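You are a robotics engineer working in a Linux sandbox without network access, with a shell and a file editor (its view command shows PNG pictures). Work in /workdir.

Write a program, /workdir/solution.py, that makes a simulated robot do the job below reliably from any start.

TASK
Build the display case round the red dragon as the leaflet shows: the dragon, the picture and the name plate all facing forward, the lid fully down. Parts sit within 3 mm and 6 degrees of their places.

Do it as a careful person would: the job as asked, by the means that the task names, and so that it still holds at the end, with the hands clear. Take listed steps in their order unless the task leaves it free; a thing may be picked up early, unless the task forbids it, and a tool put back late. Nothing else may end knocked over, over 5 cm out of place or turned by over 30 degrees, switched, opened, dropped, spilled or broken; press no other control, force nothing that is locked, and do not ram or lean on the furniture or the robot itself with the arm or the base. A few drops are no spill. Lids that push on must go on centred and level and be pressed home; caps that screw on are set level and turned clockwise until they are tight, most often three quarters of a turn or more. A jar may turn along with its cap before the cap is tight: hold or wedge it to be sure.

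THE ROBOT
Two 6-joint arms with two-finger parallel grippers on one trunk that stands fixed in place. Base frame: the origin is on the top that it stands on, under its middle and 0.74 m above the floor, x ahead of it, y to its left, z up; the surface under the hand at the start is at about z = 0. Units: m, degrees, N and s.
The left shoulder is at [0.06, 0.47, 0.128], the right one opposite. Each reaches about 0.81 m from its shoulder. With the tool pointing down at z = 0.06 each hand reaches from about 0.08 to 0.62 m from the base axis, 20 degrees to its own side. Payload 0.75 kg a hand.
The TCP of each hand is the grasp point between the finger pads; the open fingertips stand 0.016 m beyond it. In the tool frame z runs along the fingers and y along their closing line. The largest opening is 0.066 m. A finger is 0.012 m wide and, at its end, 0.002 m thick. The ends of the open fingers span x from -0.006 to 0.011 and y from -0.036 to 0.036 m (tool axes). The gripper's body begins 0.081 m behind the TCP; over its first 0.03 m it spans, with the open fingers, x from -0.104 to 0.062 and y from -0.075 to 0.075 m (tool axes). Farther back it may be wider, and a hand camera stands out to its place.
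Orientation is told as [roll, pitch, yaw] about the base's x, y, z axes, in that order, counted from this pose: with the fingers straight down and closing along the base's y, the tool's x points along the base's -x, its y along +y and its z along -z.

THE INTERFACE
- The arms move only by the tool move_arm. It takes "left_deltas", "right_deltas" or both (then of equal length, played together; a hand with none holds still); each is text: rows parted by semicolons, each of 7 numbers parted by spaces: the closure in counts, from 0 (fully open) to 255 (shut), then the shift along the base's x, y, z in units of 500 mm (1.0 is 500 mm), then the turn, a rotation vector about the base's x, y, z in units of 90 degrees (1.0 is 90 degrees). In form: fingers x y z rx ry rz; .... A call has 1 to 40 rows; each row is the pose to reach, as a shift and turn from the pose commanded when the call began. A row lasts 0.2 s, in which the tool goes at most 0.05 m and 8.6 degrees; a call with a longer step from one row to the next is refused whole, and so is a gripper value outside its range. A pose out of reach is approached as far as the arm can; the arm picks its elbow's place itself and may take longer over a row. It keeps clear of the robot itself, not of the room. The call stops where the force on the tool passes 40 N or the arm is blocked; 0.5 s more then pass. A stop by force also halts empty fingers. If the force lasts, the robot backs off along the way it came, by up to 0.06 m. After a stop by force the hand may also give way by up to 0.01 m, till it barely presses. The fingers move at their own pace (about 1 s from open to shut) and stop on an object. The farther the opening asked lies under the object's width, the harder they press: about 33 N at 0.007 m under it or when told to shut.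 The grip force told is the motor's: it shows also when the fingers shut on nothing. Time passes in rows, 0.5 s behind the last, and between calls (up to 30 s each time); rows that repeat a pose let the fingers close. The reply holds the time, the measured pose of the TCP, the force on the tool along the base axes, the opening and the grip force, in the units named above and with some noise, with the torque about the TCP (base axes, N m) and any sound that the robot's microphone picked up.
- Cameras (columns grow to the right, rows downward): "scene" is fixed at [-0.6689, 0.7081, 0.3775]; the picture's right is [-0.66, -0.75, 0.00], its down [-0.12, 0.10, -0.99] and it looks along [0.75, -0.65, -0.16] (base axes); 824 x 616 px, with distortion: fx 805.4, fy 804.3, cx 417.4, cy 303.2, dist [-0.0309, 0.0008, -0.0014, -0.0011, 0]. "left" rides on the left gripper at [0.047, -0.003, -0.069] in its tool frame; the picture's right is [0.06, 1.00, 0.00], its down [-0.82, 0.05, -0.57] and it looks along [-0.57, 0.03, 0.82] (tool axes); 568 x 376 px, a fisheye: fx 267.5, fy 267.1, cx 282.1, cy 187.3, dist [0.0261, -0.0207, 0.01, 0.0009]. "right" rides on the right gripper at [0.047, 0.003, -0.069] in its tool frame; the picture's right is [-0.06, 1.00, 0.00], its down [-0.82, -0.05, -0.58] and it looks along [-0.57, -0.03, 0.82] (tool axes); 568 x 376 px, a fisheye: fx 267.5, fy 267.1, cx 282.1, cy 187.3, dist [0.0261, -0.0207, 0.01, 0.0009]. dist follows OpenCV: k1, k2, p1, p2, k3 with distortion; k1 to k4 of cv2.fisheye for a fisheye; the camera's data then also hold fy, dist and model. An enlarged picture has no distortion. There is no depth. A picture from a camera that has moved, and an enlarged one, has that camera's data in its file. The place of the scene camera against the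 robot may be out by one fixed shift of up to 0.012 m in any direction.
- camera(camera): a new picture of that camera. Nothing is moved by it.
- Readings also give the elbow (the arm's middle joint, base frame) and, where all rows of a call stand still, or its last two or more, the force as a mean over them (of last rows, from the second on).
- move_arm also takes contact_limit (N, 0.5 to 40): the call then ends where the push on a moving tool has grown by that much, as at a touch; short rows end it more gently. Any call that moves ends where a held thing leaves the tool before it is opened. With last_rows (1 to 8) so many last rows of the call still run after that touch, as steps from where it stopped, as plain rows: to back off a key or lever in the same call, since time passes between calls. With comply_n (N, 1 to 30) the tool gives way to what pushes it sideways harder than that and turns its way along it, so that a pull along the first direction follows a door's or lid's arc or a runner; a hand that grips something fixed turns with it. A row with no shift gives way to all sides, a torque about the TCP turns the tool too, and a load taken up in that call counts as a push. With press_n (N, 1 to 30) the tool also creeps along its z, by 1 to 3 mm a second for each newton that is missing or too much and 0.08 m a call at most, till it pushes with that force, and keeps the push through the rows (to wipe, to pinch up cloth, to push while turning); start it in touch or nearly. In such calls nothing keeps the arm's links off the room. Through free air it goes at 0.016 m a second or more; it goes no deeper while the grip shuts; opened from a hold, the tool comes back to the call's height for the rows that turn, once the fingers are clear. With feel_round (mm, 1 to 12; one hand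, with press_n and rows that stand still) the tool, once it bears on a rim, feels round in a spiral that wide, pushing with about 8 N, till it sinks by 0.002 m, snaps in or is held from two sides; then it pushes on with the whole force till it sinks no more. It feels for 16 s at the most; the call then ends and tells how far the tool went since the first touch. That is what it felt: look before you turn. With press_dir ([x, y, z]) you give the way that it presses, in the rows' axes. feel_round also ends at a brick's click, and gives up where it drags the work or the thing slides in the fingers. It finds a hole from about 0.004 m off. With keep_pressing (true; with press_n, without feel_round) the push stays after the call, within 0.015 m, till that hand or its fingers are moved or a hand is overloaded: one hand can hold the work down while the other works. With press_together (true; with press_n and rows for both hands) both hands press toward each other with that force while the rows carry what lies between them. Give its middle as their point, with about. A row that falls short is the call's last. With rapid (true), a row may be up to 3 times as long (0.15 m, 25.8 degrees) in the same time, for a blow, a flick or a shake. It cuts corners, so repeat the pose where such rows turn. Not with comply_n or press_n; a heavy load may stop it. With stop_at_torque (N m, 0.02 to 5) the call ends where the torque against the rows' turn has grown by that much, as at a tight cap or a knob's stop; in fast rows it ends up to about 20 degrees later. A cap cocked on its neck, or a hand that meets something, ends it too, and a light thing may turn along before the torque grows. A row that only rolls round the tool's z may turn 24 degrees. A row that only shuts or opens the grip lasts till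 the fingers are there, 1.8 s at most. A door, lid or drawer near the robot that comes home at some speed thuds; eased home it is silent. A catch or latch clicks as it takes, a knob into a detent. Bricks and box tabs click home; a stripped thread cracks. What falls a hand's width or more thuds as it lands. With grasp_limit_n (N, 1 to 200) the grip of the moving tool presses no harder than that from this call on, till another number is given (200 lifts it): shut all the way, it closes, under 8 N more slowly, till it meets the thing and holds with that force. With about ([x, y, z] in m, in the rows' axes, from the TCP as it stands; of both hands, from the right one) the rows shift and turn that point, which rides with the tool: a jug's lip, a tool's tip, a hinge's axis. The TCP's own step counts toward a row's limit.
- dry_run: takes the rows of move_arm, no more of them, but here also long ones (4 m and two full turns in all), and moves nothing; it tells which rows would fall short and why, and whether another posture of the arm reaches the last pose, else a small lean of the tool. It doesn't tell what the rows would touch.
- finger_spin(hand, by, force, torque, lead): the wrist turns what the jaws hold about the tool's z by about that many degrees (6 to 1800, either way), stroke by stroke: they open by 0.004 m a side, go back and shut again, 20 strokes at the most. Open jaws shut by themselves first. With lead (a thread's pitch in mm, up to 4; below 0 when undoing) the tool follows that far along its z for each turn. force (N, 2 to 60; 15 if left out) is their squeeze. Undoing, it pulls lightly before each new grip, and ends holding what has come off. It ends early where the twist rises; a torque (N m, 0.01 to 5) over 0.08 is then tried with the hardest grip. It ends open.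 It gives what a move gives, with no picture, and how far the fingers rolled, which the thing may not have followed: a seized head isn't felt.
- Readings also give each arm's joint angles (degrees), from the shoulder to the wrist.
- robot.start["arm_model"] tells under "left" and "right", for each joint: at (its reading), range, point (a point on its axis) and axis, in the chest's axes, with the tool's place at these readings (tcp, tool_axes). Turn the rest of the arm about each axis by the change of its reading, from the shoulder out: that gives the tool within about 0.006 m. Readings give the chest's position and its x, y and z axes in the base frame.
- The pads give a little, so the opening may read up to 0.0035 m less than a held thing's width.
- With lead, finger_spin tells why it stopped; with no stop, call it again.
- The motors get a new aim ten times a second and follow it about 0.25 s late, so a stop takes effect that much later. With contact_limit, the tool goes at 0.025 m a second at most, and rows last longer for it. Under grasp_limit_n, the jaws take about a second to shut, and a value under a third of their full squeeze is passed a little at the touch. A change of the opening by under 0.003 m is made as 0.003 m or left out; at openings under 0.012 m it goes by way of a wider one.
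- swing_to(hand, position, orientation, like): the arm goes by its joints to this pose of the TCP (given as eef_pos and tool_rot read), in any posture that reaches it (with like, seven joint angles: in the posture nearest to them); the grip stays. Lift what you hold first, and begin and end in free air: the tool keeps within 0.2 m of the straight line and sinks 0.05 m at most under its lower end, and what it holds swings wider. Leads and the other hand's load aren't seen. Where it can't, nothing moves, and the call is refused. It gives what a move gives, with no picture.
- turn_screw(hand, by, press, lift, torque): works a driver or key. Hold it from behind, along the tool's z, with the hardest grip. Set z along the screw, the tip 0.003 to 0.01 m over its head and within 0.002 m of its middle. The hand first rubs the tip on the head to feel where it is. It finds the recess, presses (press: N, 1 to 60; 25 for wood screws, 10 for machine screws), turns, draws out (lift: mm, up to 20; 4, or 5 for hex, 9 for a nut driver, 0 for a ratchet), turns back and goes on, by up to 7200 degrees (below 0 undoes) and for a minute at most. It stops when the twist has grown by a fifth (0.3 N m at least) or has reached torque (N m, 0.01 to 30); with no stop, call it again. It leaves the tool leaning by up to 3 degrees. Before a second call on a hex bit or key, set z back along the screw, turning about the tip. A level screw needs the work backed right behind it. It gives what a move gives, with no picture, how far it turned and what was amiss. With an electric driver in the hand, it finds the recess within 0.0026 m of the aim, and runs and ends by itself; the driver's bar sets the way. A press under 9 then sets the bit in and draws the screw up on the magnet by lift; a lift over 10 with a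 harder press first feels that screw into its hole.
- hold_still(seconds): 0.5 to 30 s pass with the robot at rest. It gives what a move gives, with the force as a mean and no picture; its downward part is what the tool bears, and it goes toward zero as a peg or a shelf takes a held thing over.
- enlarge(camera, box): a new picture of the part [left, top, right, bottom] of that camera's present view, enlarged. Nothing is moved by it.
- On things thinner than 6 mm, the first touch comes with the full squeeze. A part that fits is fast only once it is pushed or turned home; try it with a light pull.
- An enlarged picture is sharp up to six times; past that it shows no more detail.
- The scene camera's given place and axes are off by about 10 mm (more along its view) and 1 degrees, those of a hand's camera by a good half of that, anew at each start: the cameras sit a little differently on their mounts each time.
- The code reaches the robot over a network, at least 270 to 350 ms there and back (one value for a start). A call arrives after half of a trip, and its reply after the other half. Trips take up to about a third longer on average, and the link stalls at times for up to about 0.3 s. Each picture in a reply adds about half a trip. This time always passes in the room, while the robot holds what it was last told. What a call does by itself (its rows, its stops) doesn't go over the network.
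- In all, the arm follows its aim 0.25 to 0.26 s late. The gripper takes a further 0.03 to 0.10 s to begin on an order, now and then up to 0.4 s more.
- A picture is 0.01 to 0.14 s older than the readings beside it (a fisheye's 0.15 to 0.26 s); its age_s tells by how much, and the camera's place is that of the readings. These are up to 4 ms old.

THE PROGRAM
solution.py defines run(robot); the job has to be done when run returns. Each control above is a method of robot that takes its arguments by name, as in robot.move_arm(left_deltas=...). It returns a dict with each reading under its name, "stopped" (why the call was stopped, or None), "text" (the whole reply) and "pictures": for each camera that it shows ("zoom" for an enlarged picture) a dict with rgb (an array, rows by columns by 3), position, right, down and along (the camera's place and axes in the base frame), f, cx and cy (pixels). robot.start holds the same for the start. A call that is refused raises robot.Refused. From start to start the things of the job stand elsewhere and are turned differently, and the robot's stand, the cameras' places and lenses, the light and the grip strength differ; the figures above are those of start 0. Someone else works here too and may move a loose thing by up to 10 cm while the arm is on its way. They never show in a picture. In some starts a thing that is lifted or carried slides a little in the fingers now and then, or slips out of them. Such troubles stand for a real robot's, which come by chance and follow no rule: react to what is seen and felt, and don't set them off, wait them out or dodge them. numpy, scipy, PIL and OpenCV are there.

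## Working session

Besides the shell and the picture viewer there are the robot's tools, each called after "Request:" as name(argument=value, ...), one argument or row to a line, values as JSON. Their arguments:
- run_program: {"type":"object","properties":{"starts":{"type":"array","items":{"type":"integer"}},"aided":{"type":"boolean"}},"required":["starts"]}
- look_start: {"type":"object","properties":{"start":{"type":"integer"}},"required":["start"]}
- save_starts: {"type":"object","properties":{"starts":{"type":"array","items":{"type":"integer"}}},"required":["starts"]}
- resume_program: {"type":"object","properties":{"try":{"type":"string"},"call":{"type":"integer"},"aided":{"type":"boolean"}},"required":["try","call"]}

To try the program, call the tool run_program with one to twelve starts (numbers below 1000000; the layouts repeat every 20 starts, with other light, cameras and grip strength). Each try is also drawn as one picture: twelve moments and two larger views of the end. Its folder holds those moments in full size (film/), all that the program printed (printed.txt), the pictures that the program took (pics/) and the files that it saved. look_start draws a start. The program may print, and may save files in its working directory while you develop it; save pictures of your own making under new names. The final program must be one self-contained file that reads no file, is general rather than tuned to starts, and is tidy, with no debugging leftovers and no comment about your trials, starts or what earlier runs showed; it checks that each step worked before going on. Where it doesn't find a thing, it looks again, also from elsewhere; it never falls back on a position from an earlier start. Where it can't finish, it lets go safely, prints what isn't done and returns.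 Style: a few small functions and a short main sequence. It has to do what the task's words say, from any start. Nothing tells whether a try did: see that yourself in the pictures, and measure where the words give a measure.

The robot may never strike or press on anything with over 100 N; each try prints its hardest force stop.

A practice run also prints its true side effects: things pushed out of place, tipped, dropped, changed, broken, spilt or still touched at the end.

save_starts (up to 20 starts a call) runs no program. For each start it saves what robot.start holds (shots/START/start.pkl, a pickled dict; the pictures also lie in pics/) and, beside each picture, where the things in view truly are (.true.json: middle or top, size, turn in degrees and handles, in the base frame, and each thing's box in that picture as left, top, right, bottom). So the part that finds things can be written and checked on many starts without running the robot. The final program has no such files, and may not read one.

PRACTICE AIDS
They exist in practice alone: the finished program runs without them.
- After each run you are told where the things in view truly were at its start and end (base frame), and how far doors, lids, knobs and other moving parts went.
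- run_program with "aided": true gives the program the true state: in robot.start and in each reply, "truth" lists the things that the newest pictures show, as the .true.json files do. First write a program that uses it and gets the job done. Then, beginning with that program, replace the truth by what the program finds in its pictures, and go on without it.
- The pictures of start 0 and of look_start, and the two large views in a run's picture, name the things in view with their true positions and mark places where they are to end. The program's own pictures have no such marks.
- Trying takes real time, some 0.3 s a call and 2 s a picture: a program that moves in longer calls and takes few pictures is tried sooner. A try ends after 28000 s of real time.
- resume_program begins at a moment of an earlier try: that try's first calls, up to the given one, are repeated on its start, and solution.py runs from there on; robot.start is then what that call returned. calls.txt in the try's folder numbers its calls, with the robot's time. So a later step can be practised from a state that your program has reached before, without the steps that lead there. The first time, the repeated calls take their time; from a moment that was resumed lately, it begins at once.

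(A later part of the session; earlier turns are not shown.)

Request:
run_program(
  starts=[6],
  aided=true,
)

```text
start 6: the program ran to its end; ended at 8 s after 10 calls; force stops 0; side effects: none; picture: runs/003_start6/film.png
truly, at the start (base frame, m): dragon figurine middle [0.077, -0.108, 0.044], turned -108.0 degrees; name plate middle [0.133, -0.176, 0.02], turned -66.0 degrees; backdrop panel middle [0.329, 0.23, 0.058], turned -90.0 degrees; acrylic pane middle [0.269, 0.23, 0.058], turned -90.0 degrees; acrylic pane middle [0.209, 0.23, 0.058], turned -90.0 degrees; acrylic pane middle [0.149, 0.23, 0.058], turned -90.0 degrees; case lid middle [0.259, -0.153, 0.025], turned -99.0 degrees; display case leaflet middle [0.505, 0.026, 0.133], turned -90.0 degrees; case plinth middle [0.236, 0.045, 0.073], turned -90.0 degrees; work board middle [0.24, 0.045, 0.016], turned -90.0 degrees
truly, at the end (base frame, m): dragon figurine middle [0.077, -0.108, 0.044], turned -108.0 degrees; name plate middle [0.133, -0.176, 0.02], turned -66.0 degrees; backdrop panel middle [0.329, 0.23, 0.058], turned -90.0 degrees; acrylic pane middle [0.269, 0.23, 0.058], turned -90.0 degrees; acrylic pane middle [0.209, 0.23, 0.058], turned -90.0 degrees; acrylic pane middle [0.149, 0.23, 0.058], turned -90.0 degrees; case lid middle [0.259, -0.153, 0.025], turned -99.0 degrees
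ght_torque: [0.17, -0.05, 0.07]
right_finger_gap: 0.0661
right_grasp_force: 0.1
right_joint angles: [55.5, 38.2, 0.0, 31.5, 0.0, 111.9, 55.0]
right_elbow: [0.191, -0.2781, 0.3271]
chest position: [-0.0001, -0.0001, 0.1281]
chest axes: [[1.0, 0.0, 0.0], [0.0, 1.0, 0.0], [0.0, 0.0, 1.0]]
dict_keys(['stopped', 'text', 'time_s', 'left_eef_pos', 'left_tool_rot', 'left_contact_force', 'left_torque', 'left_finger_gap', 'left_grasp_force', 'left_joint angles', 'left_elbow', 'right_eef_pos', 'right_tool_rot', 'right_contact_force', 'right_torque', 'right_finger_gap', 'right_grasp_force', 'right_joint angles', 'right_elbow', 'chest position', 'chest axes', 'truth', 'pictures'])
{'position': array([-0.2667, -0.5201,  0.6114]), 'right': array([ 0.7799, -0.6259,  0.    ]), 'down': array([-0.3426, -0.4269, -0.8369]), 'along': array([ 0.5238,  0.6527, -0.5474]), 'f': 2070.2, 'cx': 34.2, 'cy': 574.6, 'age_s': 0.112, 'rgb': (613, 824, 3)}
{'position': array([-0.2667, -0.5201,  0.6114]), 'right': array([ 0.7799, -0.6259,  0.    ]), 'down': array([-0.3426, -0.4269, -0.8369]), 'along': array([ 0.5238,  0.6527, -0.5474]), 'f': 1809.0, 'cx': -140.5, 'cy': 410.7, 'age_s': 0.117, 'rgb': (613, 824, 3)}
{'position': array([-0.2667, -0.5201,  0.6114]), 'right': array([ 0.7799, -0.6259,  0.    ]), 'down': array([-0.3426, -0.4269, -0.8369]), 'along': array([ 0.5238,  0.6527, -0.5474]), 'f': 2563.9, 'cx': 305.9, 'cy': 204.6, 'age_s': 0.11, 'rgb': (613, 824, 3)}
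{'position': array([-0.2667, -0.5201,  0.6114]), 'right': array([ 0.7799, -0.6259,  0.    ]), 'down': array([-0.3426, -0.4269, -0.8369]), 'along': array([ 0.5238,  0.6527, -0.5474]), 'f': 3849.2, 'cx': 362.8, 'cy': -612.5, 'age_s': 0.115, 'rgb': (613, 824, 3)}
{'position': array([-0.2667, -0.5201,  0.6114]), 'right': array([ 0.7799, -0.6259,  0.    ]), 'down': array([-0.3426, -0.4269, -0.8369]), 'along': array([ 0.5238,  0.6527, -0.5474]), 'f': 3799.8, 'cx': -73.2, 'cy': -756.6, 'age_s': 0.091, 'rgb': (613, 824, 3)}
{'position': array([-0.2667, -0.5201,  0.6114]), 'right': array([ 0.7799, -0.6259,  0.    ]), 'down': array([-0.3426, -0.4269, -0.8369]), 'along': array([ 0.5238,  0.6527, -0.5474]), 'f': 2805.0, 'cx': -194.8, 'cy': -212.5, 'age_s': 0.109, 'rgb': (613, 824, 3)}
{'position': array([-0.2667, -0.5201,  0.6114]), 'right': array([ 0.7799, -0.6259,  0.    ]), 'down': array([-0.3426, -0.4269, -0.8369]), 'along': array([ 0.5238,  0.6527, -0.5474]), 'f': 3376.2, 'cx': 430.2, 'cy': 496.3, 'age_s': 0.105, 'rgb': (613, 824, 3)}
```

```bash
cd /workdir && ls -R runs/003_start6 | head -50; cat runs/003_start6/calls.txt | cut -c1-200; head -c 1200 runs/003_start6/printed.txt
cat > dev/tile.py <<'EOF'
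import sys,numpy as np
from PIL import Image, ImageDraw
# tile.py out cols scale files...
out,cols,sc=sys.argv[1],int(sys.argv[2]),float(sys.argv[3])
ims=[Image.open(f).convert('RGB') for f in sys.argv[4:]]
ims=[i.resize((int(i.width*sc),int(i.height*sc)),Image.LANCZOS) for i in ims]
w=max(i.width for i in ims);h=max(i.height for i in ims)
rows=(len(ims)+cols-1)//cols
o=Image.new('RGB',(w*cols,h*rows))
for k,(i,f) in enumerate(zip(ims,sys.argv[4:])):
    ImageDraw.Draw(i).text((3,3),f.split('/')[-1][:-4],fill=(255,0,255))
    o.paste(i,(k%cols*w,k//cols*h))
o.save(out)
EOF
Z=($(ls runs/003_start6/pics/*zoom.png)); python3 dev/tile.py /tmp/a.png 2 1 ${Z[@]:0:4}; python3 dev/tile.py /tmp/b.png 3 0.65 ${Z[@]:4:3}
```

```text
runs/003_start6:
calls.txt
film
film.png
pics
printed.txt
solution.py

runs/003_start6/film:
00_0s.png
01_0s.png
02_0s.png
03_5s.png
04_5s.png
05_5s.png
06_5s.png
07_5s.png
08_5s.png
09_8s.png
10_8s.png
11_8s.png

runs/003_start6/pics:
000_left.json
000_left.png
000_right.json
000_right.png
000_scene.json
000_scene.png
003_scene.json
003_scene.png
004_zoom.json
004_zoom.png
005_zoom.json
005_zoom.png
006_zoom.json
006_zoom.png
007_zoom.json
007_zoom.png
008_zoom.json
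008_zoom.png
009_zoom.json
009_zoom.png
010_zoom.json
010_zoom.png
1 1.9 s swing_to
2 4.4 s swing_to
3 4.8 s camera
4 5.2 s enlarge
5 5.7 s enlarge
6 6.2 s enlarge
7 6.7 s enlarge
8 7.1 s enlarge
9 7.5 s enlarge
10 8.0 s enlarge
{'name': 'dragon figurine', 'centre': [0.077, -0.108, 0.044], 'size': [0.044, 0.044, 0.081], 'yaw': -108.0, 'tilt': 13, 'foot_top_z': [-0.001, 0.09]}
time_s: 1.9
left_eef_pos: [0.3518, 0.5489, 0.2438]
left_tool_rot: [-0.2, 1.3, -0.1]
left_contact_force: [8.7, 0.8, 4.0]
left_torque: [0.0, 0.13, 0.13]
left_finger_gap: 0.0661
left_grasp_force: 0.1
left_joint angles: [-15.1, -9.9, 0.0, 98.1, -0.1, 93.2, -15.2]
left_elbow: [0.067, 0.4721, 0.434]
right_eef_pos: [0.3477, -0.0508, 0.2316]
right_tool_rot: [-1.2, 0.8, 0.5]
right_contact_force: [-2.7, -4.3, -3.0]
right_torque: [0.17, -0.05, 0.07]
right_finger_gap: 0.0661
right_grasp_force: 0.1
right_joint angles: [55.5, 38.2, 0.0, 31.5, 0.0, 111.9, 55.0]
right_elbow: [0.191, -0.2781, 0.3271]
chest position: [-0.0001, -0.0001, 0.1281]
chest axes: [[1.0, 0.0, 0.0], [0.0, 1.0, 0.0], [0.0, 0.0, 1.0]]
dict_keys(['stopped', 'text', 'time_s', 'left_eef_pos', 'left_tool_rot', 'left_contact_force', 'left_torque', 'left_finger_gap', 'left_grasp_force', 'left_joint angles', 'left_elbow', 'right_eef_pos', 'right_tool_rot', 'right_contact_force', 'right_torque', 'right_finger_gap', 'right_grasp_force', 'right_joint angles', 'right_elbow', 'chest position'
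```

View /tmp/a.png

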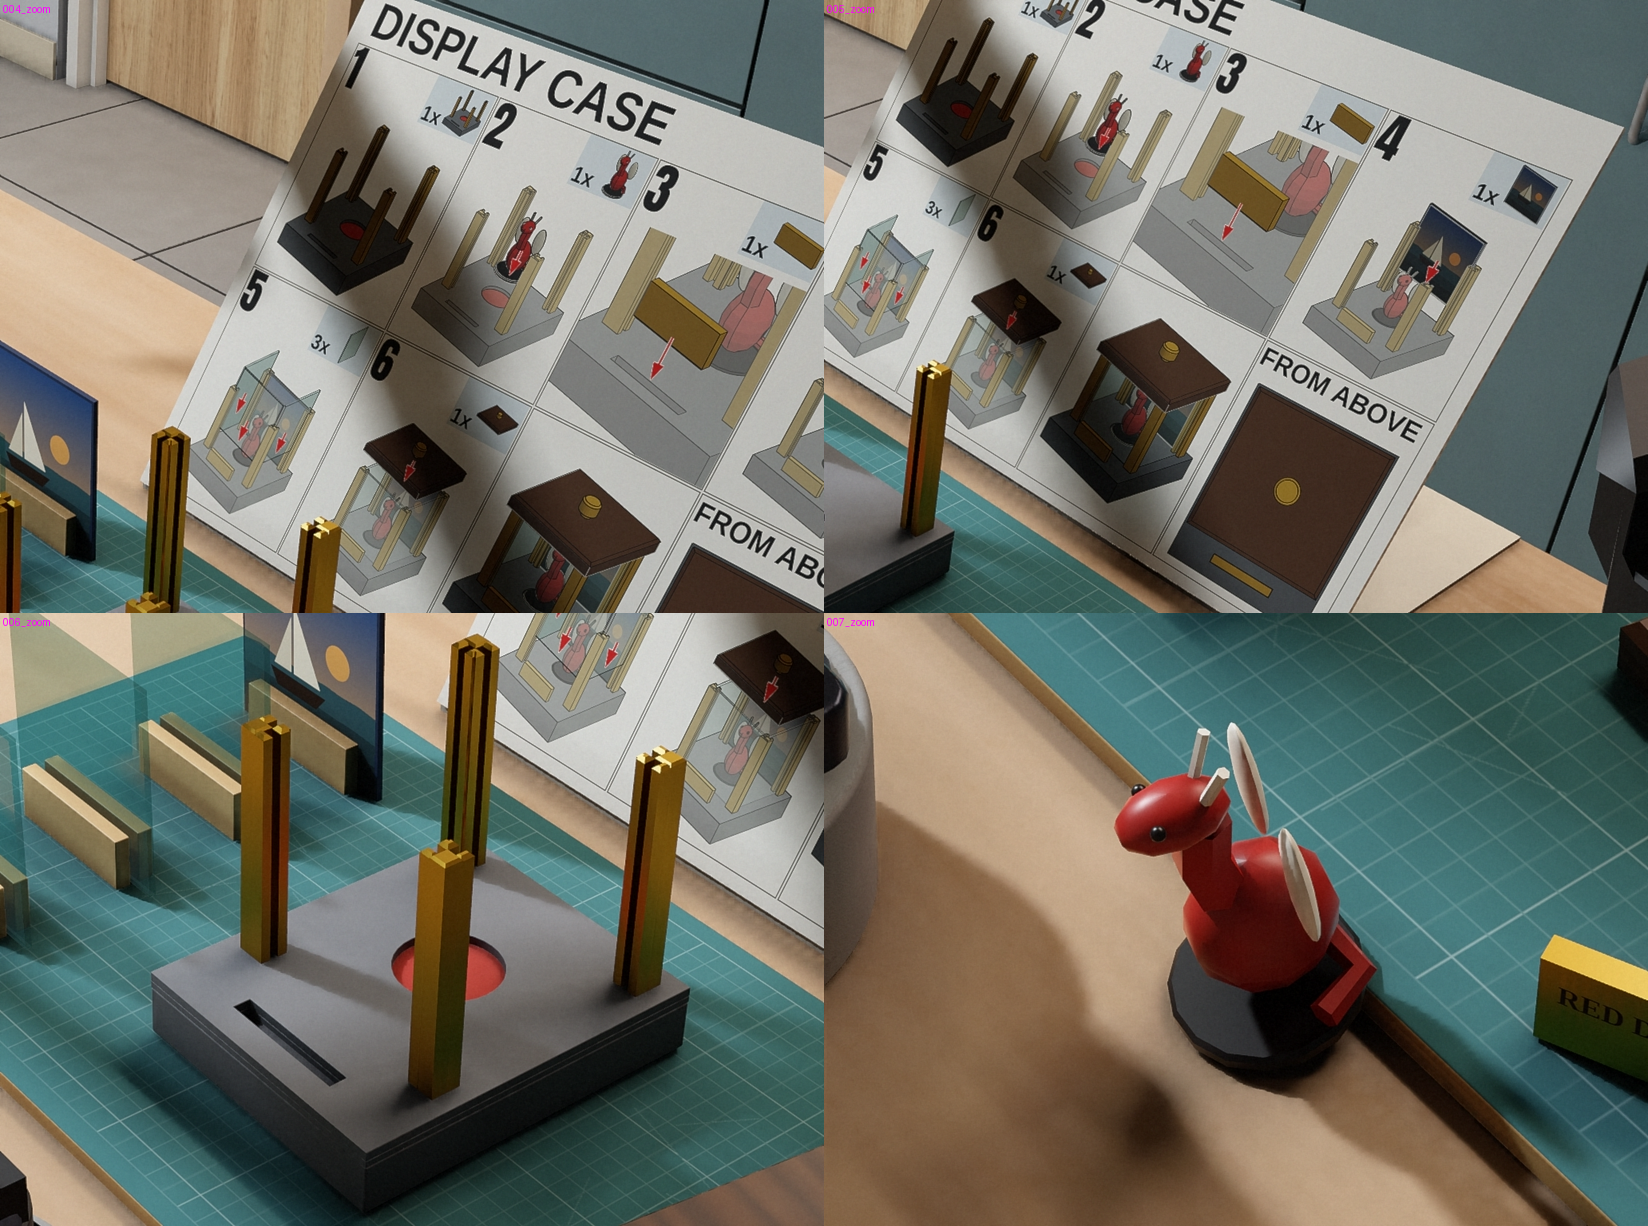

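View /tmp/b.png

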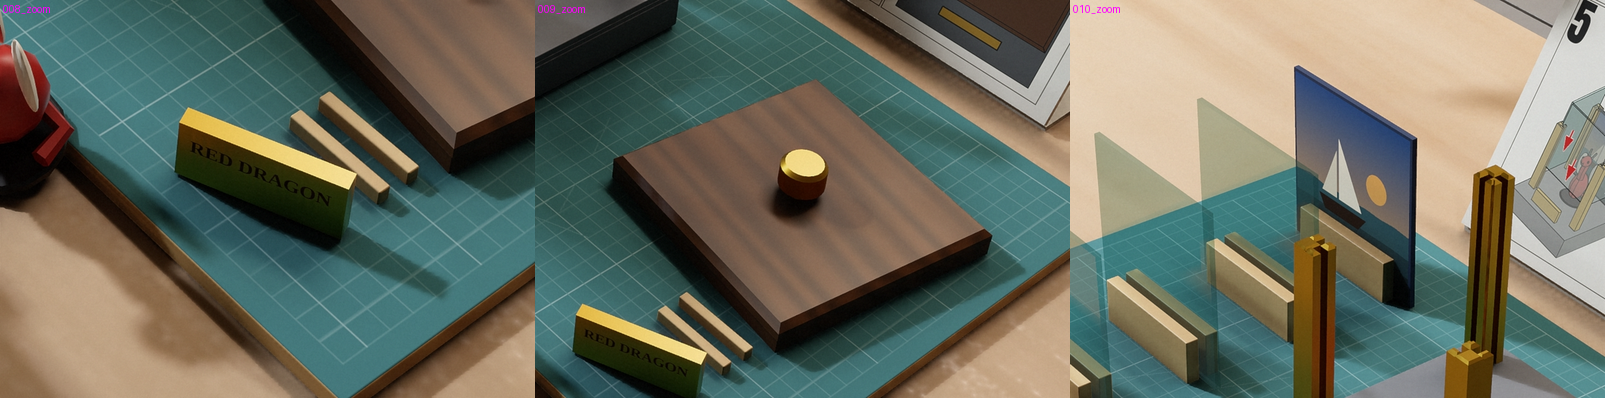

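```bash
cd /workdir && cat > solution.py <<'EOF'
import numpy as np, cv2, pickle, os, time
from scipy.spatial.transform import Rotation as Rot
def rows(L): return '; '.join(' '.join(f'{v:.5f}' for v in [r[0],*(np.array(r[1:4])/0.5),*(np.array(r[4:7])/90)]) for r in L)
def run(robot):
    print(os.getcwd(), os.listdir('.'), os.path.exists('/workdir/dev'), os.cpu_count())
    T={t['name']:t for t in robot.start['truth']}
    P=np.array(T['case plinth']['centre'])
    pics=[]
    def shot(h):
        r=robot.camera(camera=h); pics.append(r); return r
    def pr(tag,r,h='left'): print(tag,r['time_s'],r[h+'_eef_pos'],r[h+'_tool_rot'],r[h+'_joint angles'],r[h+'_contact_force'],r['stopped'],list(r['pictures']))
    r=robot.swing_to(hand='right',position=[0.2,P[1]-0.25,0.25],orientation=[0,0,0]); shot('right')
    r=robot.swing_to(hand='left',position=[0.15,P[1]+0.1,0.25],orientation=[0,20,0]); pr('sw',r); shot('left')
    r=robot.enlarge(camera='left',box=[0,0,568,376]); pics.append(r); print({k:(v.shape if k=='rgb' else v) for k,v in r['pictures']['zoom'].items()})
    r=robot.enlarge(camera='left',box=[142,0,426,188]); pics.append(r); print({k:(v.shape if k=='rgb' else v) for k,v in r['pictures']['zoom'].items()})
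    r=robot.swing_to(hand='left',position=[P[0]+0.064,P[1],0.23],orientation=[0,0,0]); pr('sw',r); print([P[0]+0.064,P[1],0.23]); shot('left')
    t=time.time()
    for ax in range(3):
        for s in [1]*6+[-1]*12+[1]*6:
            d=[0]*6; d[ax]=0.001*s
            r=robot.move_arm(left_deltas=rows([[0,*d]])); pr(f'{ax} {s:+d}',r)
    print(time.time()-t)
    pr('hold',robot.hold_still(seconds=5))
    pr('hold',robot.hold_still(seconds=20))
    r=robot.move_arm(left_deltas=rows([[255,0,0,0,0,0,0]])); print(r['text']); shot('left')
    pickle.dump(pics,open('pics.pkl','wb'))
EOF
```

```text
(no output)
```

Request:
run_program(
  starts=[6],
  aided=true,
)

```text
start 6: the program ran to its end; ended at 112 s after 84 calls; force stops 0; side effects: none; picture: runs/004_start6/film.png
truly, at the start (base frame, m): dragon figurine middle [0.077, -0.108, 0.044], turned -108.0 degrees; name plate middle [0.133, -0.176, 0.02], turned -66.0 degrees; backdrop panel middle [0.329, 0.23, 0.058], turned -90.0 degrees; acrylic pane middle [0.269, 0.23, 0.058], turned -90.0 degrees; acrylic pane middle [0.209, 0.23, 0.058], turned -90.0 degrees; acrylic pane middle [0.149, 0.23, 0.058], turned -90.0 degrees; case lid middle [0.259, -0.153, 0.025], turned -99.0 degrees; display case leaflet middle [0.505, 0.026, 0.133], turned -90.0 degrees; case plinth middle [0.236, 0.045, 0.073], turned -90.0 degrees; work board middle [0.24, 0.045, 0.016], turned -90.0 degrees
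truly, at the end (base frame, m): dragon figurine middle [0.077, -0.108, 0.044], turned -108.0 degrees; name plate middle [0.133, -0.176, 0.02], turned -66.0 degrees; backdrop panel middle [0.329, 0.23, 0.058], turned -90.0 degrees; acrylic pane middle [0.269, 0.23, 0.058], turned -90.0 degrees; acrylic pane middle [0.209, 0.23, 0.058], turned -90.0 degrees; acrylic pane middle [0.149, 0.23, 0.058], turned -90.0 degrees; case lid middle [0.259, -0.153, 0.025], turned -99.0 degrees; case plinth middle [0.236, 0.045, 0.073], turned -90.0 degrees; work board middle [0.24, 0.045, 0.016], turned -90.0 degrees; display case leaflet middle [0.505, 0.026, 0.133], turned -90.0 degrees
.3005, 0.0431, 0.212] [1.8, 1.1, 0.1] [60.5, 30.2, 0.0, 49.4, 0.1, 102.5, 60.6] [8.2, -13.3, 4.1] None []
2 -1 72.5 [0.3009, 0.0428, 0.2117] [1.7, 1.1, 0.1] [60.5, 30.2, 0.0, 49.4, 0.1, 102.4, 60.6] [7.8, -15.8, 4.7] None []
2 -1 73.6 [0.3005, 0.0433, 0.2098] [1.8, 1.1, 0.1] [60.5, 30.1, 0.0, 50.0, 0.1, 102.1, 60.6] [8.6, -16.9, 6.4] None []
2 -1 74.6 [0.301, 0.0429, 0.2089] [1.8, 1.1, 0.1] [60.5, 30.1, 0.0, 50.1, 0.1, 101.9, 60.6] [9.8, -15.7, 5.6] None []
2 -1 75.7 [0.3008, 0.0428, 0.2081] [1.8, 1.1, 0.1] [60.5, 30.1, 0.0, 50.3, 0.1, 101.7, 60.6] [9.4, -14.8, 5.0] None []
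2 -1 76.7 [0.3009, 0.0425, 0.2076] [1.7, 1.1, 0.1] [60.5, 30.1, 0.0, 50.4, 0.1, 101.6, 60.6] [8.8, -14.7, 5.6] None []
2 +1 77.7 [0.3009, 0.0425, 0.2076] [1.7, 1.1, 0.1] [60.5, 30.1, 0.0, 50.4, 0.1, 101.6, 60.6] [8.3, -15.2, 5.4] None []
2 +1 78.7 [0.3006, 0.043, 0.2076] [1.9, 1.2, 0.1] [60.5, 30.1, 0.0, 50.4, 0.1, 101.8, 60.6] [2.5, -5.6, -0.5] None []
2 +1 79.8 [0.3002, 0.0436, 0.2078] [2.0, 1.2, 0.1] [60.5, 30.1, 0.0, 50.4, 0.1, 101.9, 60.6] [3.5, -6.0, -0.7] None []
2 +1 80.8 [0.3001, 0.0439, 0.2077] [2.2, 1.3, 0.1] [60.5, 30.1, 0.0, 50.4, 0.1, 102.1, 60.6] [0.7, -1.9, -4.2] None []
2 +1 81.8 [0.3, 0.0442, 0.2092] [2.2, 1.3, 0.1] [60.5, 30.1, 0.0, 50.1, 0.1, 102.4, 60.6] [-0.6, 1.6, -4.9] None []
2 +1 82.8 [0.2997, 0.0444, 0.2107] [2.1, 1.3, 0.1] [60.5, 30.1, 0.0, 49.8, 0.1, 102.6, 60.6] [-0.9, 0.6, -4.1] None []
53.795952796936035
hold 88.6 [0.2997, 0.0444, 0.2108] [2.1, 1.3, 0.1] [60.5, 30.1, 0.0, 49.8, 0.1, 102.6, 60.6] [-0.3, 1.7, -5.6] None []
hold 109.4 [0.2997, 0.0444, 0.2109] [2.1, 1.3, 0.1] [60.5, 30.1, 0.0, 49.8, 0.1, 102.6, 60.6] [-1.4, 1.3, -5.8] None []
time_s: 111.2
left_eef_pos: [0.3001, 0.0438, 0.2112]
left_tool_rot: [2.0, 1.2, 0.1]
left_contact_force: [3.9, -6.5, -0.3]
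left_mean force: [1.49, -3.1, -2.35]
left_torque: [0.07, 0.08, 0.0]
left_finger_gap: 0.0
left_grasp_force: 22.9
left_joint angles: [60.5, 30.1, 0.0, 49.7, 0.2, 102.5, 60.6]
left_elbow: [0.1589, 0.294, 0.3579]
right_eef_pos: [0.2018, -0.2039, 0.2444]
right_tool_rot: [-1.2, 0.4, -0.2]
right_contact_force: [4.9, 5.8, 5.3]
right_mean force: [5.11, 6.57, 4.1]
right_torque: [-0.1, 0.1, 0.11]
right_finger_gap: 0.0661
right_grasp_force: 0.0
right_joint angles: [62.0, -10.1, 0.0, 98.1, -0.1, 93.2, 62.1]
right_elbow: [0.0632, -0.4651, 0.4341]
left joints allow a turn about the tool's z of: [230.0, -110.0]
chest position: [-0.0001, -0.0001, 0.1281]
chest axes: [[1.0, 0.0, 0.0], [0.0, 1.0, 0.0], [0.0, 0.0, 1.0]]
```

```bash
cd /workdir && ls runs/004_start6 runs/004_start6/pics | tr '\n' ' '; head -62 runs/004_start6/printed.txt | sed 's/ None \[\]//; s/, / /g' | cut -c1-330;  python3 dev/tile.py /tmp/a.png 3 1 $(ls runs/004_start6/pics/*.png | tail -6)
```

```text
runs/004_start6: calls.txt film film.png pics pics.pkl printed.txt solution.py  runs/004_start6/pics: 000_left.json 000_left.png 000_right.json 000_right.png 000_scene.json 000_scene.png 002_right.json 002_right.png 004_left.json 004_left.png 005_zoom.json 005_zoom.png 007_zoom.json 007_zoom.png 009_left.json 009_left.png 101_left.json 101_left.png /workdir/runs/004_start6 ['.link' 'solution.py' 'printed.txt' 'pics'] True 2
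sw 4.2 [0.151 0.148 0.2438] [1.1 20.0 0.4] [63.9 0.6 0.0 88.7 17.8 100.3 65.8] [-4.2 8.9 -5.8]
{'position': array([0.13   0.1429 0.3242]) 'right': array([-0.057   0.9976  0.0397]) 'down': array([0.9641 0.0447 0.2618]) 'along': array([ 0.2594  0.0532 -0.9643]) 'f': 132.4 'cx': 283.8 'cy': 283.8 'age_s': 0.208 'rgb': (568 568 3)}
{'position': array([0.13   0.1429 0.3242]) 'right': array([-0.057   0.9976  0.0397]) 'down': array([0.9641 0.0447 0.2618]) 'along': array([ 0.2594  0.0532 -0.9643]) 'f': 398.0 'cx': 278.9 'cy': 471.5 'age_s': 0.213 'rgb': (568 568 3)}
sw 7.4 [0.2972 0.0454 0.2217] [1.1 1.0 0.0] [60.7 28.9 0.0 49.6 0.4 102.9 60.7] [-8.2 12.8 -6.7]
[np.float64(0.3) np.float64(0.045) 0.23]
0 +1 8.9 [0.2977 0.0449 0.2211] [1.1 1.0 0.0] [60.7 29.1 0.0 49.4 0.4 102.9 60.6] [-8.2 13.9 -6.3]
0 +1 10.0 [0.2985 0.045 0.2213] [1.1 0.9 -0.1] [60.6 29.2 0.0 49.2 0.4 103.0 60.5] [-6.0 8.3 -3.3]
0 +1 11.0 [0.2997 0.0447 0.2206] [1.1 1.0 -0.1] [60.4 29.4 0.0 49.0 0.4 103.0 60.4] [-9.5 13.6 -5.9]
0 +1 12.0 [0.301 0.0446 0.2203] [1.1 1.0 -0.1] [60.3 29.7 0.0 48.6 0.4 103.2 60.2] [-8.7 13.0 -6.7]
0 +1 13.1 [0.3011 0.0446 0.2203] [1.1 1.0 -0.1] [60.3 29.7 0.0 48.6 0.4 103.2 60.2] [-9.0 13.5 -7.0]
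0 +1 14.1 [0.3026 0.0442 0.2211] [1.1 1.0 -0.1] [60.2 30.0 0.0 47.8 0.4 103.6 60.1] [-8.6 13.9 -7.7]
0 -1 15.1 [0.3026 0.0443 0.2211] [1.1 1.0 -0.1] [60.2 30.0 0.0 47.9 0.4 103.6 60.1] [-4.3 6.4 -3.4]
0 -1 16.1 [0.3027 0.0441 0.221] [1.0 1.0 -0.1] [60.2 30.0 0.0 47.9 0.3 103.5 60.1] [1.0 0.6 1.1]
0 -1 17.1 [0.3029 0.0439 0.2207] [1.0 0.9 -0.1] [60.2 30.0 0.0 48.0 0.3 103.4 60.1] [3.7 -7.2 5.5]
0 -1 18.1 [0.3029 0.0439 0.2207] [1.0 0.9 -0.1] [60.2 30.0 0.0 48.0 0.3 103.4 60.1] [3.4 -6.1 4.5]
0 -1 19.3 [0.3026 0.0441 0.2185] [1.2 1.0 -0.1] [60.2 30.0 0.0 48.4 0.3 103.1 60.1] [3.6 -4.9 1.6]
0 -1 20.4 [0.3022 0.0448 0.2179] [1.3 1.1 -0.1] [60.2 30.0 0.0 48.6 0.3 103.1 60.1] [7.0 -9.7 5.3]
0 -1 21.5 [0.3024 0.0445 0.2173] [1.3 1.1 0.0] [60.2 30.0 0.0 48.7 0.3 103.0 60.2] [7.0 -10.5 5.0]
0 -1 22.5 [0.3012 0.0443 0.2153] [1.5 1.2 0.1] [60.3 30.0 0.0 49.1 0.3 102.8 60.4] [8.3 -13.4 5.4]
0 -1 23.5 [0.3005 0.0441 0.214] [1.7 1.2 0.1] [60.4 30.0 0.0 49.4 0.3 102.7 60.5] [9.8 -15.4 5.2]
0 -1 24.6 [0.2995 0.0443 0.2133] [1.8 1.1 0.1] [60.6 29.8 0.0 49.9 0.2 102.5 60.7] [10.8 -16.7 5.7]
0 -1 25.6 [0.2993 0.0442 0.2131] [1.8 1.1 0.1] [60.6 29.8 0.0 49.9 0.2 102.4 60.7] [9.8 -16.3 5.7]
0 -1 26.6 [0.2974 0.0439 0.2125] [1.8 1.1 0.1] [60.8 29.6 0.0 50.3 0.1 102.3 60.9] [9.9 -15.8 4.6]
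0 +1 27.6 [0.2974 0.0438 0.2125] [1.8 1.1 0.1] [60.8 29.6 0.0 50.2 0.1 102.3 60.9] [5.4 -8.3 0.2]
0 +1 28.6 [0.2973 0.0441 0.2126] [1.9 1.2 0.1] [60.8 29.7 0.0 50.2 0.2 102.4 60.9] [1.4 -2.7 -1.8]
0 +1 29.6 [0.2971 0.0444 0.2127] [2.0 1.2 0.1] [60.8 29.7 0.0 50.2 0.2 102.5 60.9] [-2.3 4.1 -4.9]
0 +1 30.7 [0.2971 0.0443 0.2127] [2.0 1.2 0.1] [60.8 29.7 0.0 50.2 0.2 102.5 60.9] [-0.8 -0.2 -2.4]
0 +1 31.8 [0.2971 0.0443 0.2127] [2.0 1.2 0.1] [60.8 29.7 0.0 50.2 0.2 102.5 60.9] [-0.8 -0.1 -1.8]
0 +1 32.8 [0.2975 0.0437 0.2136] [1.8 1.1 0.1] [60.8 29.7 0.0 49.9 0.2 102.6 60.9] [-4.5 5.1 -5.0]
1 +1 33.9 [0.2975 0.0436 0.2138] [1.8 1.1 0.0] [60.8 29.7 0.0 49.9 0.2 102.6 60.8] [0.9 -2.6 -0.9]
1 +1 35.0 [0.2984 0.0442 0.2138] [1.7 1.1 0.0] [60.7 29.7 0.0 49.9 0.2 102.5 60.7] [4.2 -8.2 1.6]
1 +1 36.0 [0.2984 0.0442 0.2124] [1.8 1.2 0.0] [60.7 29.6 0.0 50.3 0.2 102.3 60.6] [8.4 -17.5 5.7]
1 +1 37.0 [0.2983 0.0446 0.2129] [1.8 1.1 0.0] [60.7 29.5 0.0 50.4 0.2 102.3 60.6] [9.1 -16.9 6.0]
1 +1 38.0 [0.2989 0.0461 0.2125] [1.8 1.1 0.0] [60.5 29.2 0.0 50.9 0.2 102.0 60.5] [8.7 -16.6 4.5]
1 +1 39.0 [0.2982 0.0471 0.2134] [1.7 1.1 0.0] [60.5 28.9 0.0 51.3 0.2 101.9 60.5] [8.2 -16.1 5.6]
1 -1 40.0 [0.2984 0.047 0.2134] [1.7 1.1 0.0] [60.5 28.9 0.0 51.3 0.2 101.9 60.5] [8.2 -16.4 5.9]
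1 -1 41.1 [0.2983 0.047 0.2134] [1.7 1.1 0.0] [60.5 28.9 0.0 51.3 0.2 101.9 60.5] [4.9 -11.9 2.3]
1 -1 42.2 [0.2982 0.0472 0.2134] [1.8 1.1 0.0] [60.5 28.9 0.0 51.3 0.2 102.0 60.5] [-2.2 2.7 -4.7]
1 -1 43.2 [0.2984 0.047 0.2158] [1.6 1.0 0.0] [60.5 28.9 0.0 50.8 0.2 102.2 60.5] [-5.3 6.9 -5.4]
1 -1 44.2 [0.2986 0.0462 0.2182] [1.4 0.9 0.0] [60.5 28.9 0.0 50.4 0.1 102.4 60.5] [-5.4 10.9 -5.9]
1 -1 45.2 [0.2989 0.0462 0.2199] [1.2 0.8 -0.1] [60.5 28.9 0.0 50.0 0.1 102.6 60.5] [-7.3 11.3 -6.4]
1 -1 46.2 [0.2992 0.0457 0.2214] [1.1 0.7 -0.1] [60.5 29.0 0.0 49.5 0.1 102.8 60.5] [-7.4 13.6 -6.4]
1 -1 47.3 [0.2995 0.0447 0.2215] [1.1 0.7 -0.1] [60.5 29.3 0.0 49.0 0.1 103.0 60.5] [-7.6 13.9 -5.4]
1 -1 48.4 [0.3002 0.0439 0.2204] [1.1 0.8 -0.1] [60.5 29.6 0.0 48.7 0.1 103.1 60.5] [-7.8 14.8 -6.2]
1 -1 49.6 [0.3006 0.0429 0.2207] [1.1 0.8 -0.1] [60.5 30.0 0.0 48.1 0.1 103.3 60.5] [-8.2 14.0 -7.4]
1 -1 50.6 [0.3008 0.0427 0.2208] [1.1 0.7 0.1] [60.5 30.0 0.0 48.0 0.1 103.4 60.6] [-7.1 15.2 -7.2]
1 -1 51.6 [0.3011 0.0419 0.2211] [1.1 0.7 0.1] [60.5 30.3 0.0 47.5 0.1 103.6 60.6] [-7.9 14.5 -7.0]
1 +1 52.7 [0.3013 0.0417 0.2213] [1.1 0.7 0.1] [60.6 30.4 0.0 47.3 0.1 103.7 60.6] [-7.2 14.5 -7.4]
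1 +1 53.6 [0.3013 0.0417 0.2213] [1.1 0.7 0.1] [60.5 30.4 0.0 47.3 0.1 103.7 60.6] [-2.2 4.7 -1.0]
1 +1 54.6 [0.3014 0.0416 0.2201] [1.1 0.7 0.1] [60.5 30.4 0.0 47.5 0.1 103.5 60.6] [4.8 -8.1 4.7]
1 +1 55.7 [0.3012 0.0421 0.2172] [1.4 0.9 0.1] [60.5 30.4 0.0 48.1 0.1 103.2 60.6] [7.2 -11.1 5.6]
1 +1 56.8 [0.301 0.0424 0.2155] [1.5 1.0 0.1] [60.5 30.3 0.0 48.5 0.1 103.0 60.6] [7.7 -13.2 5.5]
1 +1 57.9 [0.3006 0.0428 0.2138] [1.7 1.1 0.1] [60.5 30.3 0.0 48.8 0.1 102.9 60.6] [8.4 -15.8 5.8]
2 +1 59.0 [0.3006 0.043 0.2135] [1.8 1.1 0.1] [60.5 30.3 0.0 48.9 0.1 102.9 60.6] [9.9 -16.5 6.1]
2 +1 60.1 [0.3002 0.0437 0.2134] [2.0 1.3 0.1] [60.5 30.4 0.0 48.8 0.1 103.2 60.6] [-0.5 -1.7 -3.4]
2 +1 61.1 [0.3002 0.0438 0.2134] [2.1 1.3 0.1] [60.5 30.4 0.0 48.8 0.1 103.3 60.6] [0.7 -1.5 -3.6]
2 +1 62.1 [0.3001 0.0442 0.2153] [2.1 1.3 0.1] [60.5 30.4 0.0 48.5 0.1 103.6 60.6] [-0.3 3.0 -5.5]
2 +1 63.2 [0.2998 0.0445 0.2167] [2.1 1.3 0.1] [60.5 30.4 0.0 48.2 0.1 103.9 60.6] [-1.5 2.0 -3.8]
2 +1 64.2 [0.2998 0.0444 0.2174] [2.0 1.3 0.1] [60.5 30.4 0.0 48.0 0.1 104.0 60.6] [-1.1 3.4 -5.6]
2 -1 65.2 [0.2998 0.0444 0.2174] [2.0 1.3 0.1] [60.5 30.4 0.0 48.0 0.1 104.0 60.6] [0.0 1.3 -4.2]
2 -1 66.3 [0.3 0.0441 0.2174] [1.9 1.2 0.1] [60.5 30.4 0.0 48.0 0.1 103.9 60.6] [3.8 -6.5 0.5]
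```

View /tmp/a.png

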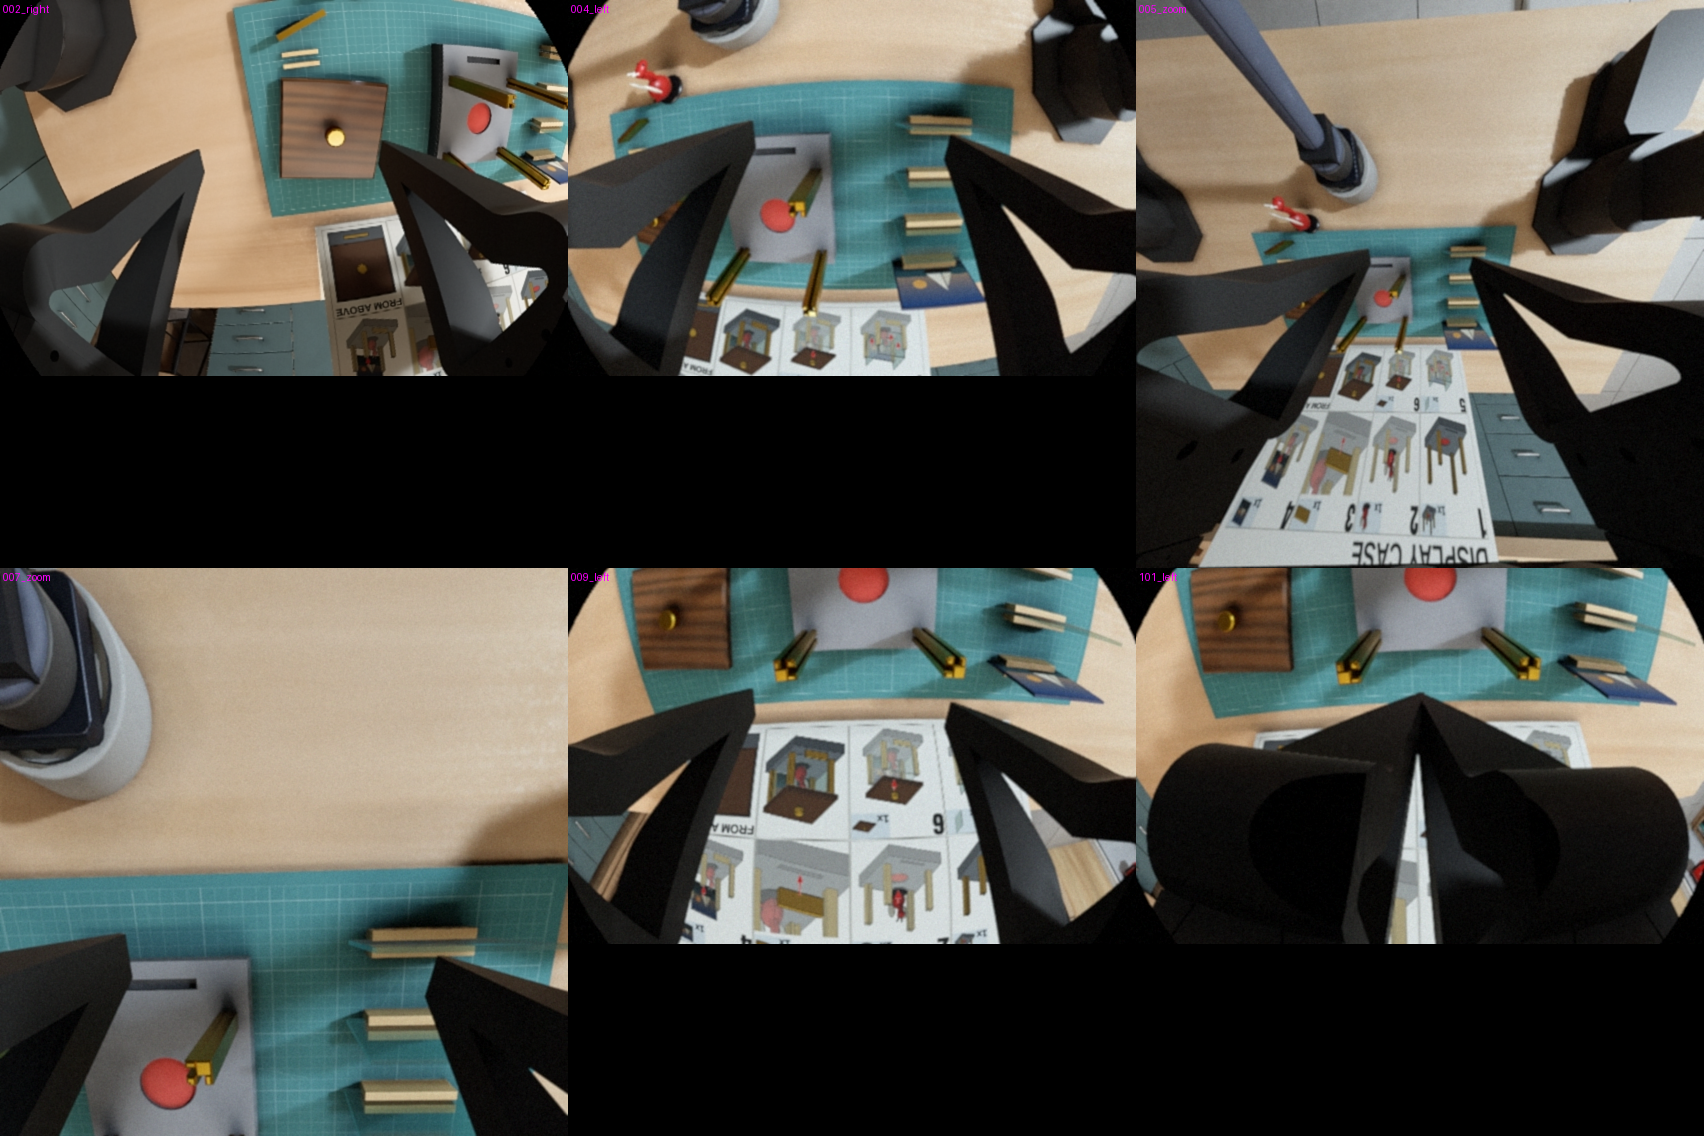

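```bash
cd /workdir && cat > dev/base0.py <<'EOF'
import numpy as np, cv2, pickle, os, time
from scipy.spatial.transform import Rotation as Rot
DOWN=np.diag([-1.,1,-1])
def pose(p,rpy=(0,0,0)):
    T=np.eye(4); T[:3,:3]=Rot.from_euler('xyz',rpy,degrees=True).as_matrix()@DOWN; T[:3,3]=p; return T
def rpy(T): return Rot.from_matrix(T[:3,:3]@DOWN).as_euler('xyz',degrees=True)
def diff(A,B): return np.r_[A[:3,3]-B[:3,3],Rot.from_matrix(A[:3,:3]@B[:3,:3].T).as_rotvec()]
class Kin:
    def __init__(s,start,side):
        m=start['arm_model'][side]; k=[0,1,3,4,5,6]; c=np.array(start['chest position'])
        s.q0=np.radians(m['at'])[k]; s.pt=np.array(m['point'])[k]+c; s.ax=np.array(m['axis'])[k]; s.ax/=np.linalg.norm(s.ax,axis=1)[:,None]
        s.T0=np.eye(4); s.T0[:3,:3]=Rot.from_matrix(np.array(m['tool_axes']).T).as_matrix(); s.T0[:3,3]=m['tcp']+c
    def fk(s,q,jac=False):
        R=np.eye(3);t=np.zeros(3);A=[];P=[]
        for a,p,d in zip(s.ax,s.pt,q-s.q0):
            A.append(R@a);P.append(R@p+t)
            r=cv2.Rodrigues(a*d)[0]; t=t+R@(p-r@p); R=R@r
        T=np.eye(4);T[:3,:3]=R;T[:3,3]=t;T=T@s.T0
        if not jac: return T
        A=np.array(A);P=np.array(P)
        return T,np.vstack([np.cross(A,T[:3,3]-P).T,A.T]),P
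    def ik(s,T,q):
        q=q.copy()
        for i in range(30):
            F,J,_=s.fk(q,True); e=diff(T,F)
            if abs(e).max()<1e-7: break
            q+=np.clip(np.linalg.solve(J.T@J+1e-8*np.eye(6),J.T@e),-.4,.4)
        return q
class Arm:
    def __init__(s,robot,side):
        s.robot=robot;s.side=side;s.kin=Kin(robot.start,side);s.r=robot.start;s.grip=0;s.log=[];s.cmd=None
    def swing(s,T):
        s.r=s.robot.swing_to(hand=s.side,position=list(map(float,T[:3,3])),orientation=list(map(float,rpy(T))));s.cmd=T.copy();s.log.append(('swing',[T],s.r))
    def play(s,Ts,**kw):
        txt='; '.join(' '.join(f'{v:.6f}' for v in [s.grip,*(diff(T,s.cmd)/np.r_[[.5]*3,[np.pi/2]*3])]) for T in Ts)
        s.r=s.robot.move_arm(**{s.side+'_deltas':txt},**kw); s.cmd=Ts[-1].copy(); s.log.append(('play',Ts,s.r))
        if s.r['stopped']: print('STOP',s.r['stopped'])
    def line(s,T,step=0.03,**kw):
        d=diff(T,s.cmd); n=int(max(np.linalg.norm(d[:3])/step,np.linalg.norm(d[3:])/0.14))+1
        Ts=[]
        for i in range(1,n+1):
            X=s.cmd.copy();X[:3,3]+=d[:3]*i/n;X[:3,:3]=cv2.Rodrigues(d[3:]*i/n)[0]@X[:3,:3];Ts.append(X)
        s.play(Ts,**kw)
    def q(s): return np.radians(s.r[s.side+'_joint angles'])[[0,1,3,4,5,6]]
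    def read(s): return pose(s.r[s.side+'_eef_pos'],s.r[s.side+'_tool_rot'])
EOF
cat dev/base0.py > solution.py; cat >> solution.py <<'EOF'
def run(robot):
    T={t['name']:t for t in robot.start['truth']}
    B=np.array(T['work board']['centre']);B[2]=0
    pics=[]
    L,R=Arm(robot,'left'),Arm(robot,'right')
    def shot(a,box=(142,0,426,188)):
        r=robot.enlarge(camera=a.side,box=list(box)); r['side']=a.side; pics.append(r)
    L.swing(pose([0.3,0.5,0.27]));R.swing(pose([0.3,-0.5,0.27]))
    p=robot.start['pictures']['scene']
    def zoom(P,h):
        d=P-p['position']; z=d@p['along']; c=np.array([p['cx']+p['f']*(d@p['right'])/z, p['cy']+p['f']*(d@p['down'])/z]); h*=p['f']/z
        r=robot.enlarge(camera='scene',box=[int(max(0,c[0]-h*1.33)),int(max(0,c[1]-h)),int(min(824,c[0]+h*1.33)),int(min(616,c[1]+h))]); r['side']='scene'; pics.append(r)
    zoom(B+[0,0.17,0.02],.15);zoom(B+[0,-0.17,0.02],.15);zoom(B+[0,0,0.07],.1)
    rng=np.random.default_rng(1)
    for a,sg in ((L,1),(R,-1)):
        for x,y,z,ro,pi,ya in [(0,.18,.25,0,0,0),(-.06,.1,.25,0,15,0),(.04,0,.22,0,0,0),(.06,0,.17,0,0,0),(.0,0.03,.19,0,0,90),(.0,-0.04,.19,0,0,-90),(-.05,0,.2,0,0,-170),(-.05,0.18,.17,0,0,-60),(0,0.18,.15,0,0,0),(-.03,0.18,.15,-20,15,30)]:
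            a.line(pose(B+[x,y*sg,z],[ro*sg,pi,ya*sg])); shot(a)
        a.line(pose([0.3,0.45*sg,0.27]))
    a=L
    for k in range(24):
        X=pose(B+[0,0.1,.25]+rng.uniform(-1,1,3)*[.08,.13,.04],[0,0,rng.uniform(-90,30)])
        a.line(X)
        q=a.kin.ik(X,a.q())
        for sg in (1,-1):
            a.play([a.kin.fk(q+sg*np.radians([1,1,2.5,1,1.5,1])*f) for f in (.5,1,1,.8,.6,.4,.2,0)])
    pickle.dump(dict(start=robot.start,pics=pics,L=L.log,R=R.log,B=B),open('d.pkl','wb'))
EOF
```

```text
(no output)
```

Request:
run_program(
  starts=[19,9],
  aided=true,
)

```text
start 19: the program ran to its end; ended at 257 s after 119 calls; force stops 0; side effects: none; picture: runs/005_start19/film.png
truly, at the start (base frame, m): dragon figurine middle [0.27, -0.266, 0.045], turned 81.0 degrees; name plate middle [0.166, -0.166, 0.02], turned -122.0 degrees; backdrop panel middle [0.379, 0.23, 0.058], turned -90.0 degrees; acrylic pane middle [0.319, 0.23, 0.058], turned -90.0 degrees; acrylic pane middle [0.259, 0.23, 0.058], turned -90.0 degrees; acrylic pane middle [0.199, 0.23, 0.058], turned -90.0 degrees; case lid middle [0.366, -0.111, 0.025], turned -178.0 degrees; case plinth middle [0.286, 0.045, 0.073], turned -90.0 degrees; work board middle [0.29, 0.045, 0.016], turned -90.0 degrees; display case leaflet middle [0.55, 0.045, 0.133], turned -90.0 degrees
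truly, at the end (base frame, m): dragon figurine middle [0.27, -0.266, 0.045], turned 81.0 degrees; name plate middle [0.166, -0.166, 0.02], turned -122.0 degrees; backdrop panel middle [0.379, 0.23, 0.058], turned -90.0 degrees; acrylic pane middle [0.319, 0.23, 0.058], turned -90.0 degrees; acrylic pane middle [0.259, 0.23, 0.058], turned -90.0 degrees; acrylic pane middle [0.199, 0.23, 0.058], turned -90.0 degrees; case lid middle [0.366, -0.111, 0.025], turned -178.0 degrees; case plinth middle [0.286, 0.045, 0.073], turned -90.0 degrees; work board middle [0.29, 0.045, 0.016], turned -90.0 degrees; display case leaflet middle [0.55, 0.045, 0.133], turned -90.0 degrees

start 9: the program crashed; ended at 191 s after 94 calls; force stops 0; side effects: none; picture: runs/005_start9/film.png
truly, at the start (base frame, m): dragon figurine middle [0.12, -0.228, 0.049], turned 39.0 degrees; name plate middle [0.29, -0.315, 0.008], turned -155.0 degrees; backdrop panel middle [0.329, 0.18, 0.058], turned -90.0 degrees; acrylic pane middle [0.269, 0.18, 0.058], turned -90.0 degrees; acrylic pane middle [0.209, 0.18, 0.058], turned -90.0 degrees; acrylic pane middle [0.149, 0.18, 0.058], turned -90.0 degrees; case lid middle [0.278, -0.172, 0.025], turned 71.0 degrees; display case leaflet middle [0.495, 0.005, 0.133], turned -89.0 degrees; case plinth middle [0.236, -0.005, 0.073], turned -90.0 degrees; work board middle [0.24, -0.005, 0.016], turned -90.0 degrees
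truly, at the end (base frame, m): dragon figurine middle [0.12, -0.228, 0.049], turned 39.0 degrees; name plate middle [0.29, -0.315, 0.008], turned -155.0 degrees; backdrop panel middle [0.329, 0.18, 0.058], turned -90.0 degrees; acrylic pane middle [0.269, 0.18, 0.058], turned -90.0 degrees; acrylic pane middle [0.209, 0.18, 0.058], turned -90.0 degrees; acrylic pane middle [0.149, 0.18, 0.058], turned -90.0 degrees; case lid middle [0.278, -0.172, 0.025], turned 71.0 degrees; case plinth middle [0.236, -0.005, 0.073], turned -90.0 degrees; work board middle [0.24, -0.005, 0.016], turned -90.0 degrees; display case leaflet middle [0.495, 0.005, 0.133], turned -89.0 degrees
Traceback (most recent call last):
  File "solution.py", line 70, in run
    a.play([a.kin.fk(q+sg*np.radians([1,1,2.5,1,1.5,1])*f) for f in (.5,1,1,.8,.6,.4,.2,0)])
    ~~~~~~^^^^^^^^^^^^^^^^^^^^^^^^^^^^^^^^^^^^^^^^^^^^^^^^^^^^^^^^^^^^^^^^^^^^^^^^^^^^^^^^^^
  File "solution.py", line 36, in play
    s.r=s.robot.move_arm(**{s.side+'_deltas':txt},**kw); s.cmd=Ts[-1].copy(); s.log.append(('play',Ts,s.r))
        ~~~~~~~~~~~~~~~~^^^^^^^^^^^^^^^^^^^^^^^^^^^^^^^
Refused: row 1 steps farther than a row can; nothing moved
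```

```bash
ls /workdir/runs
```

```text
002_start1
003_start6
004_start6
005_start19
005_start9
```

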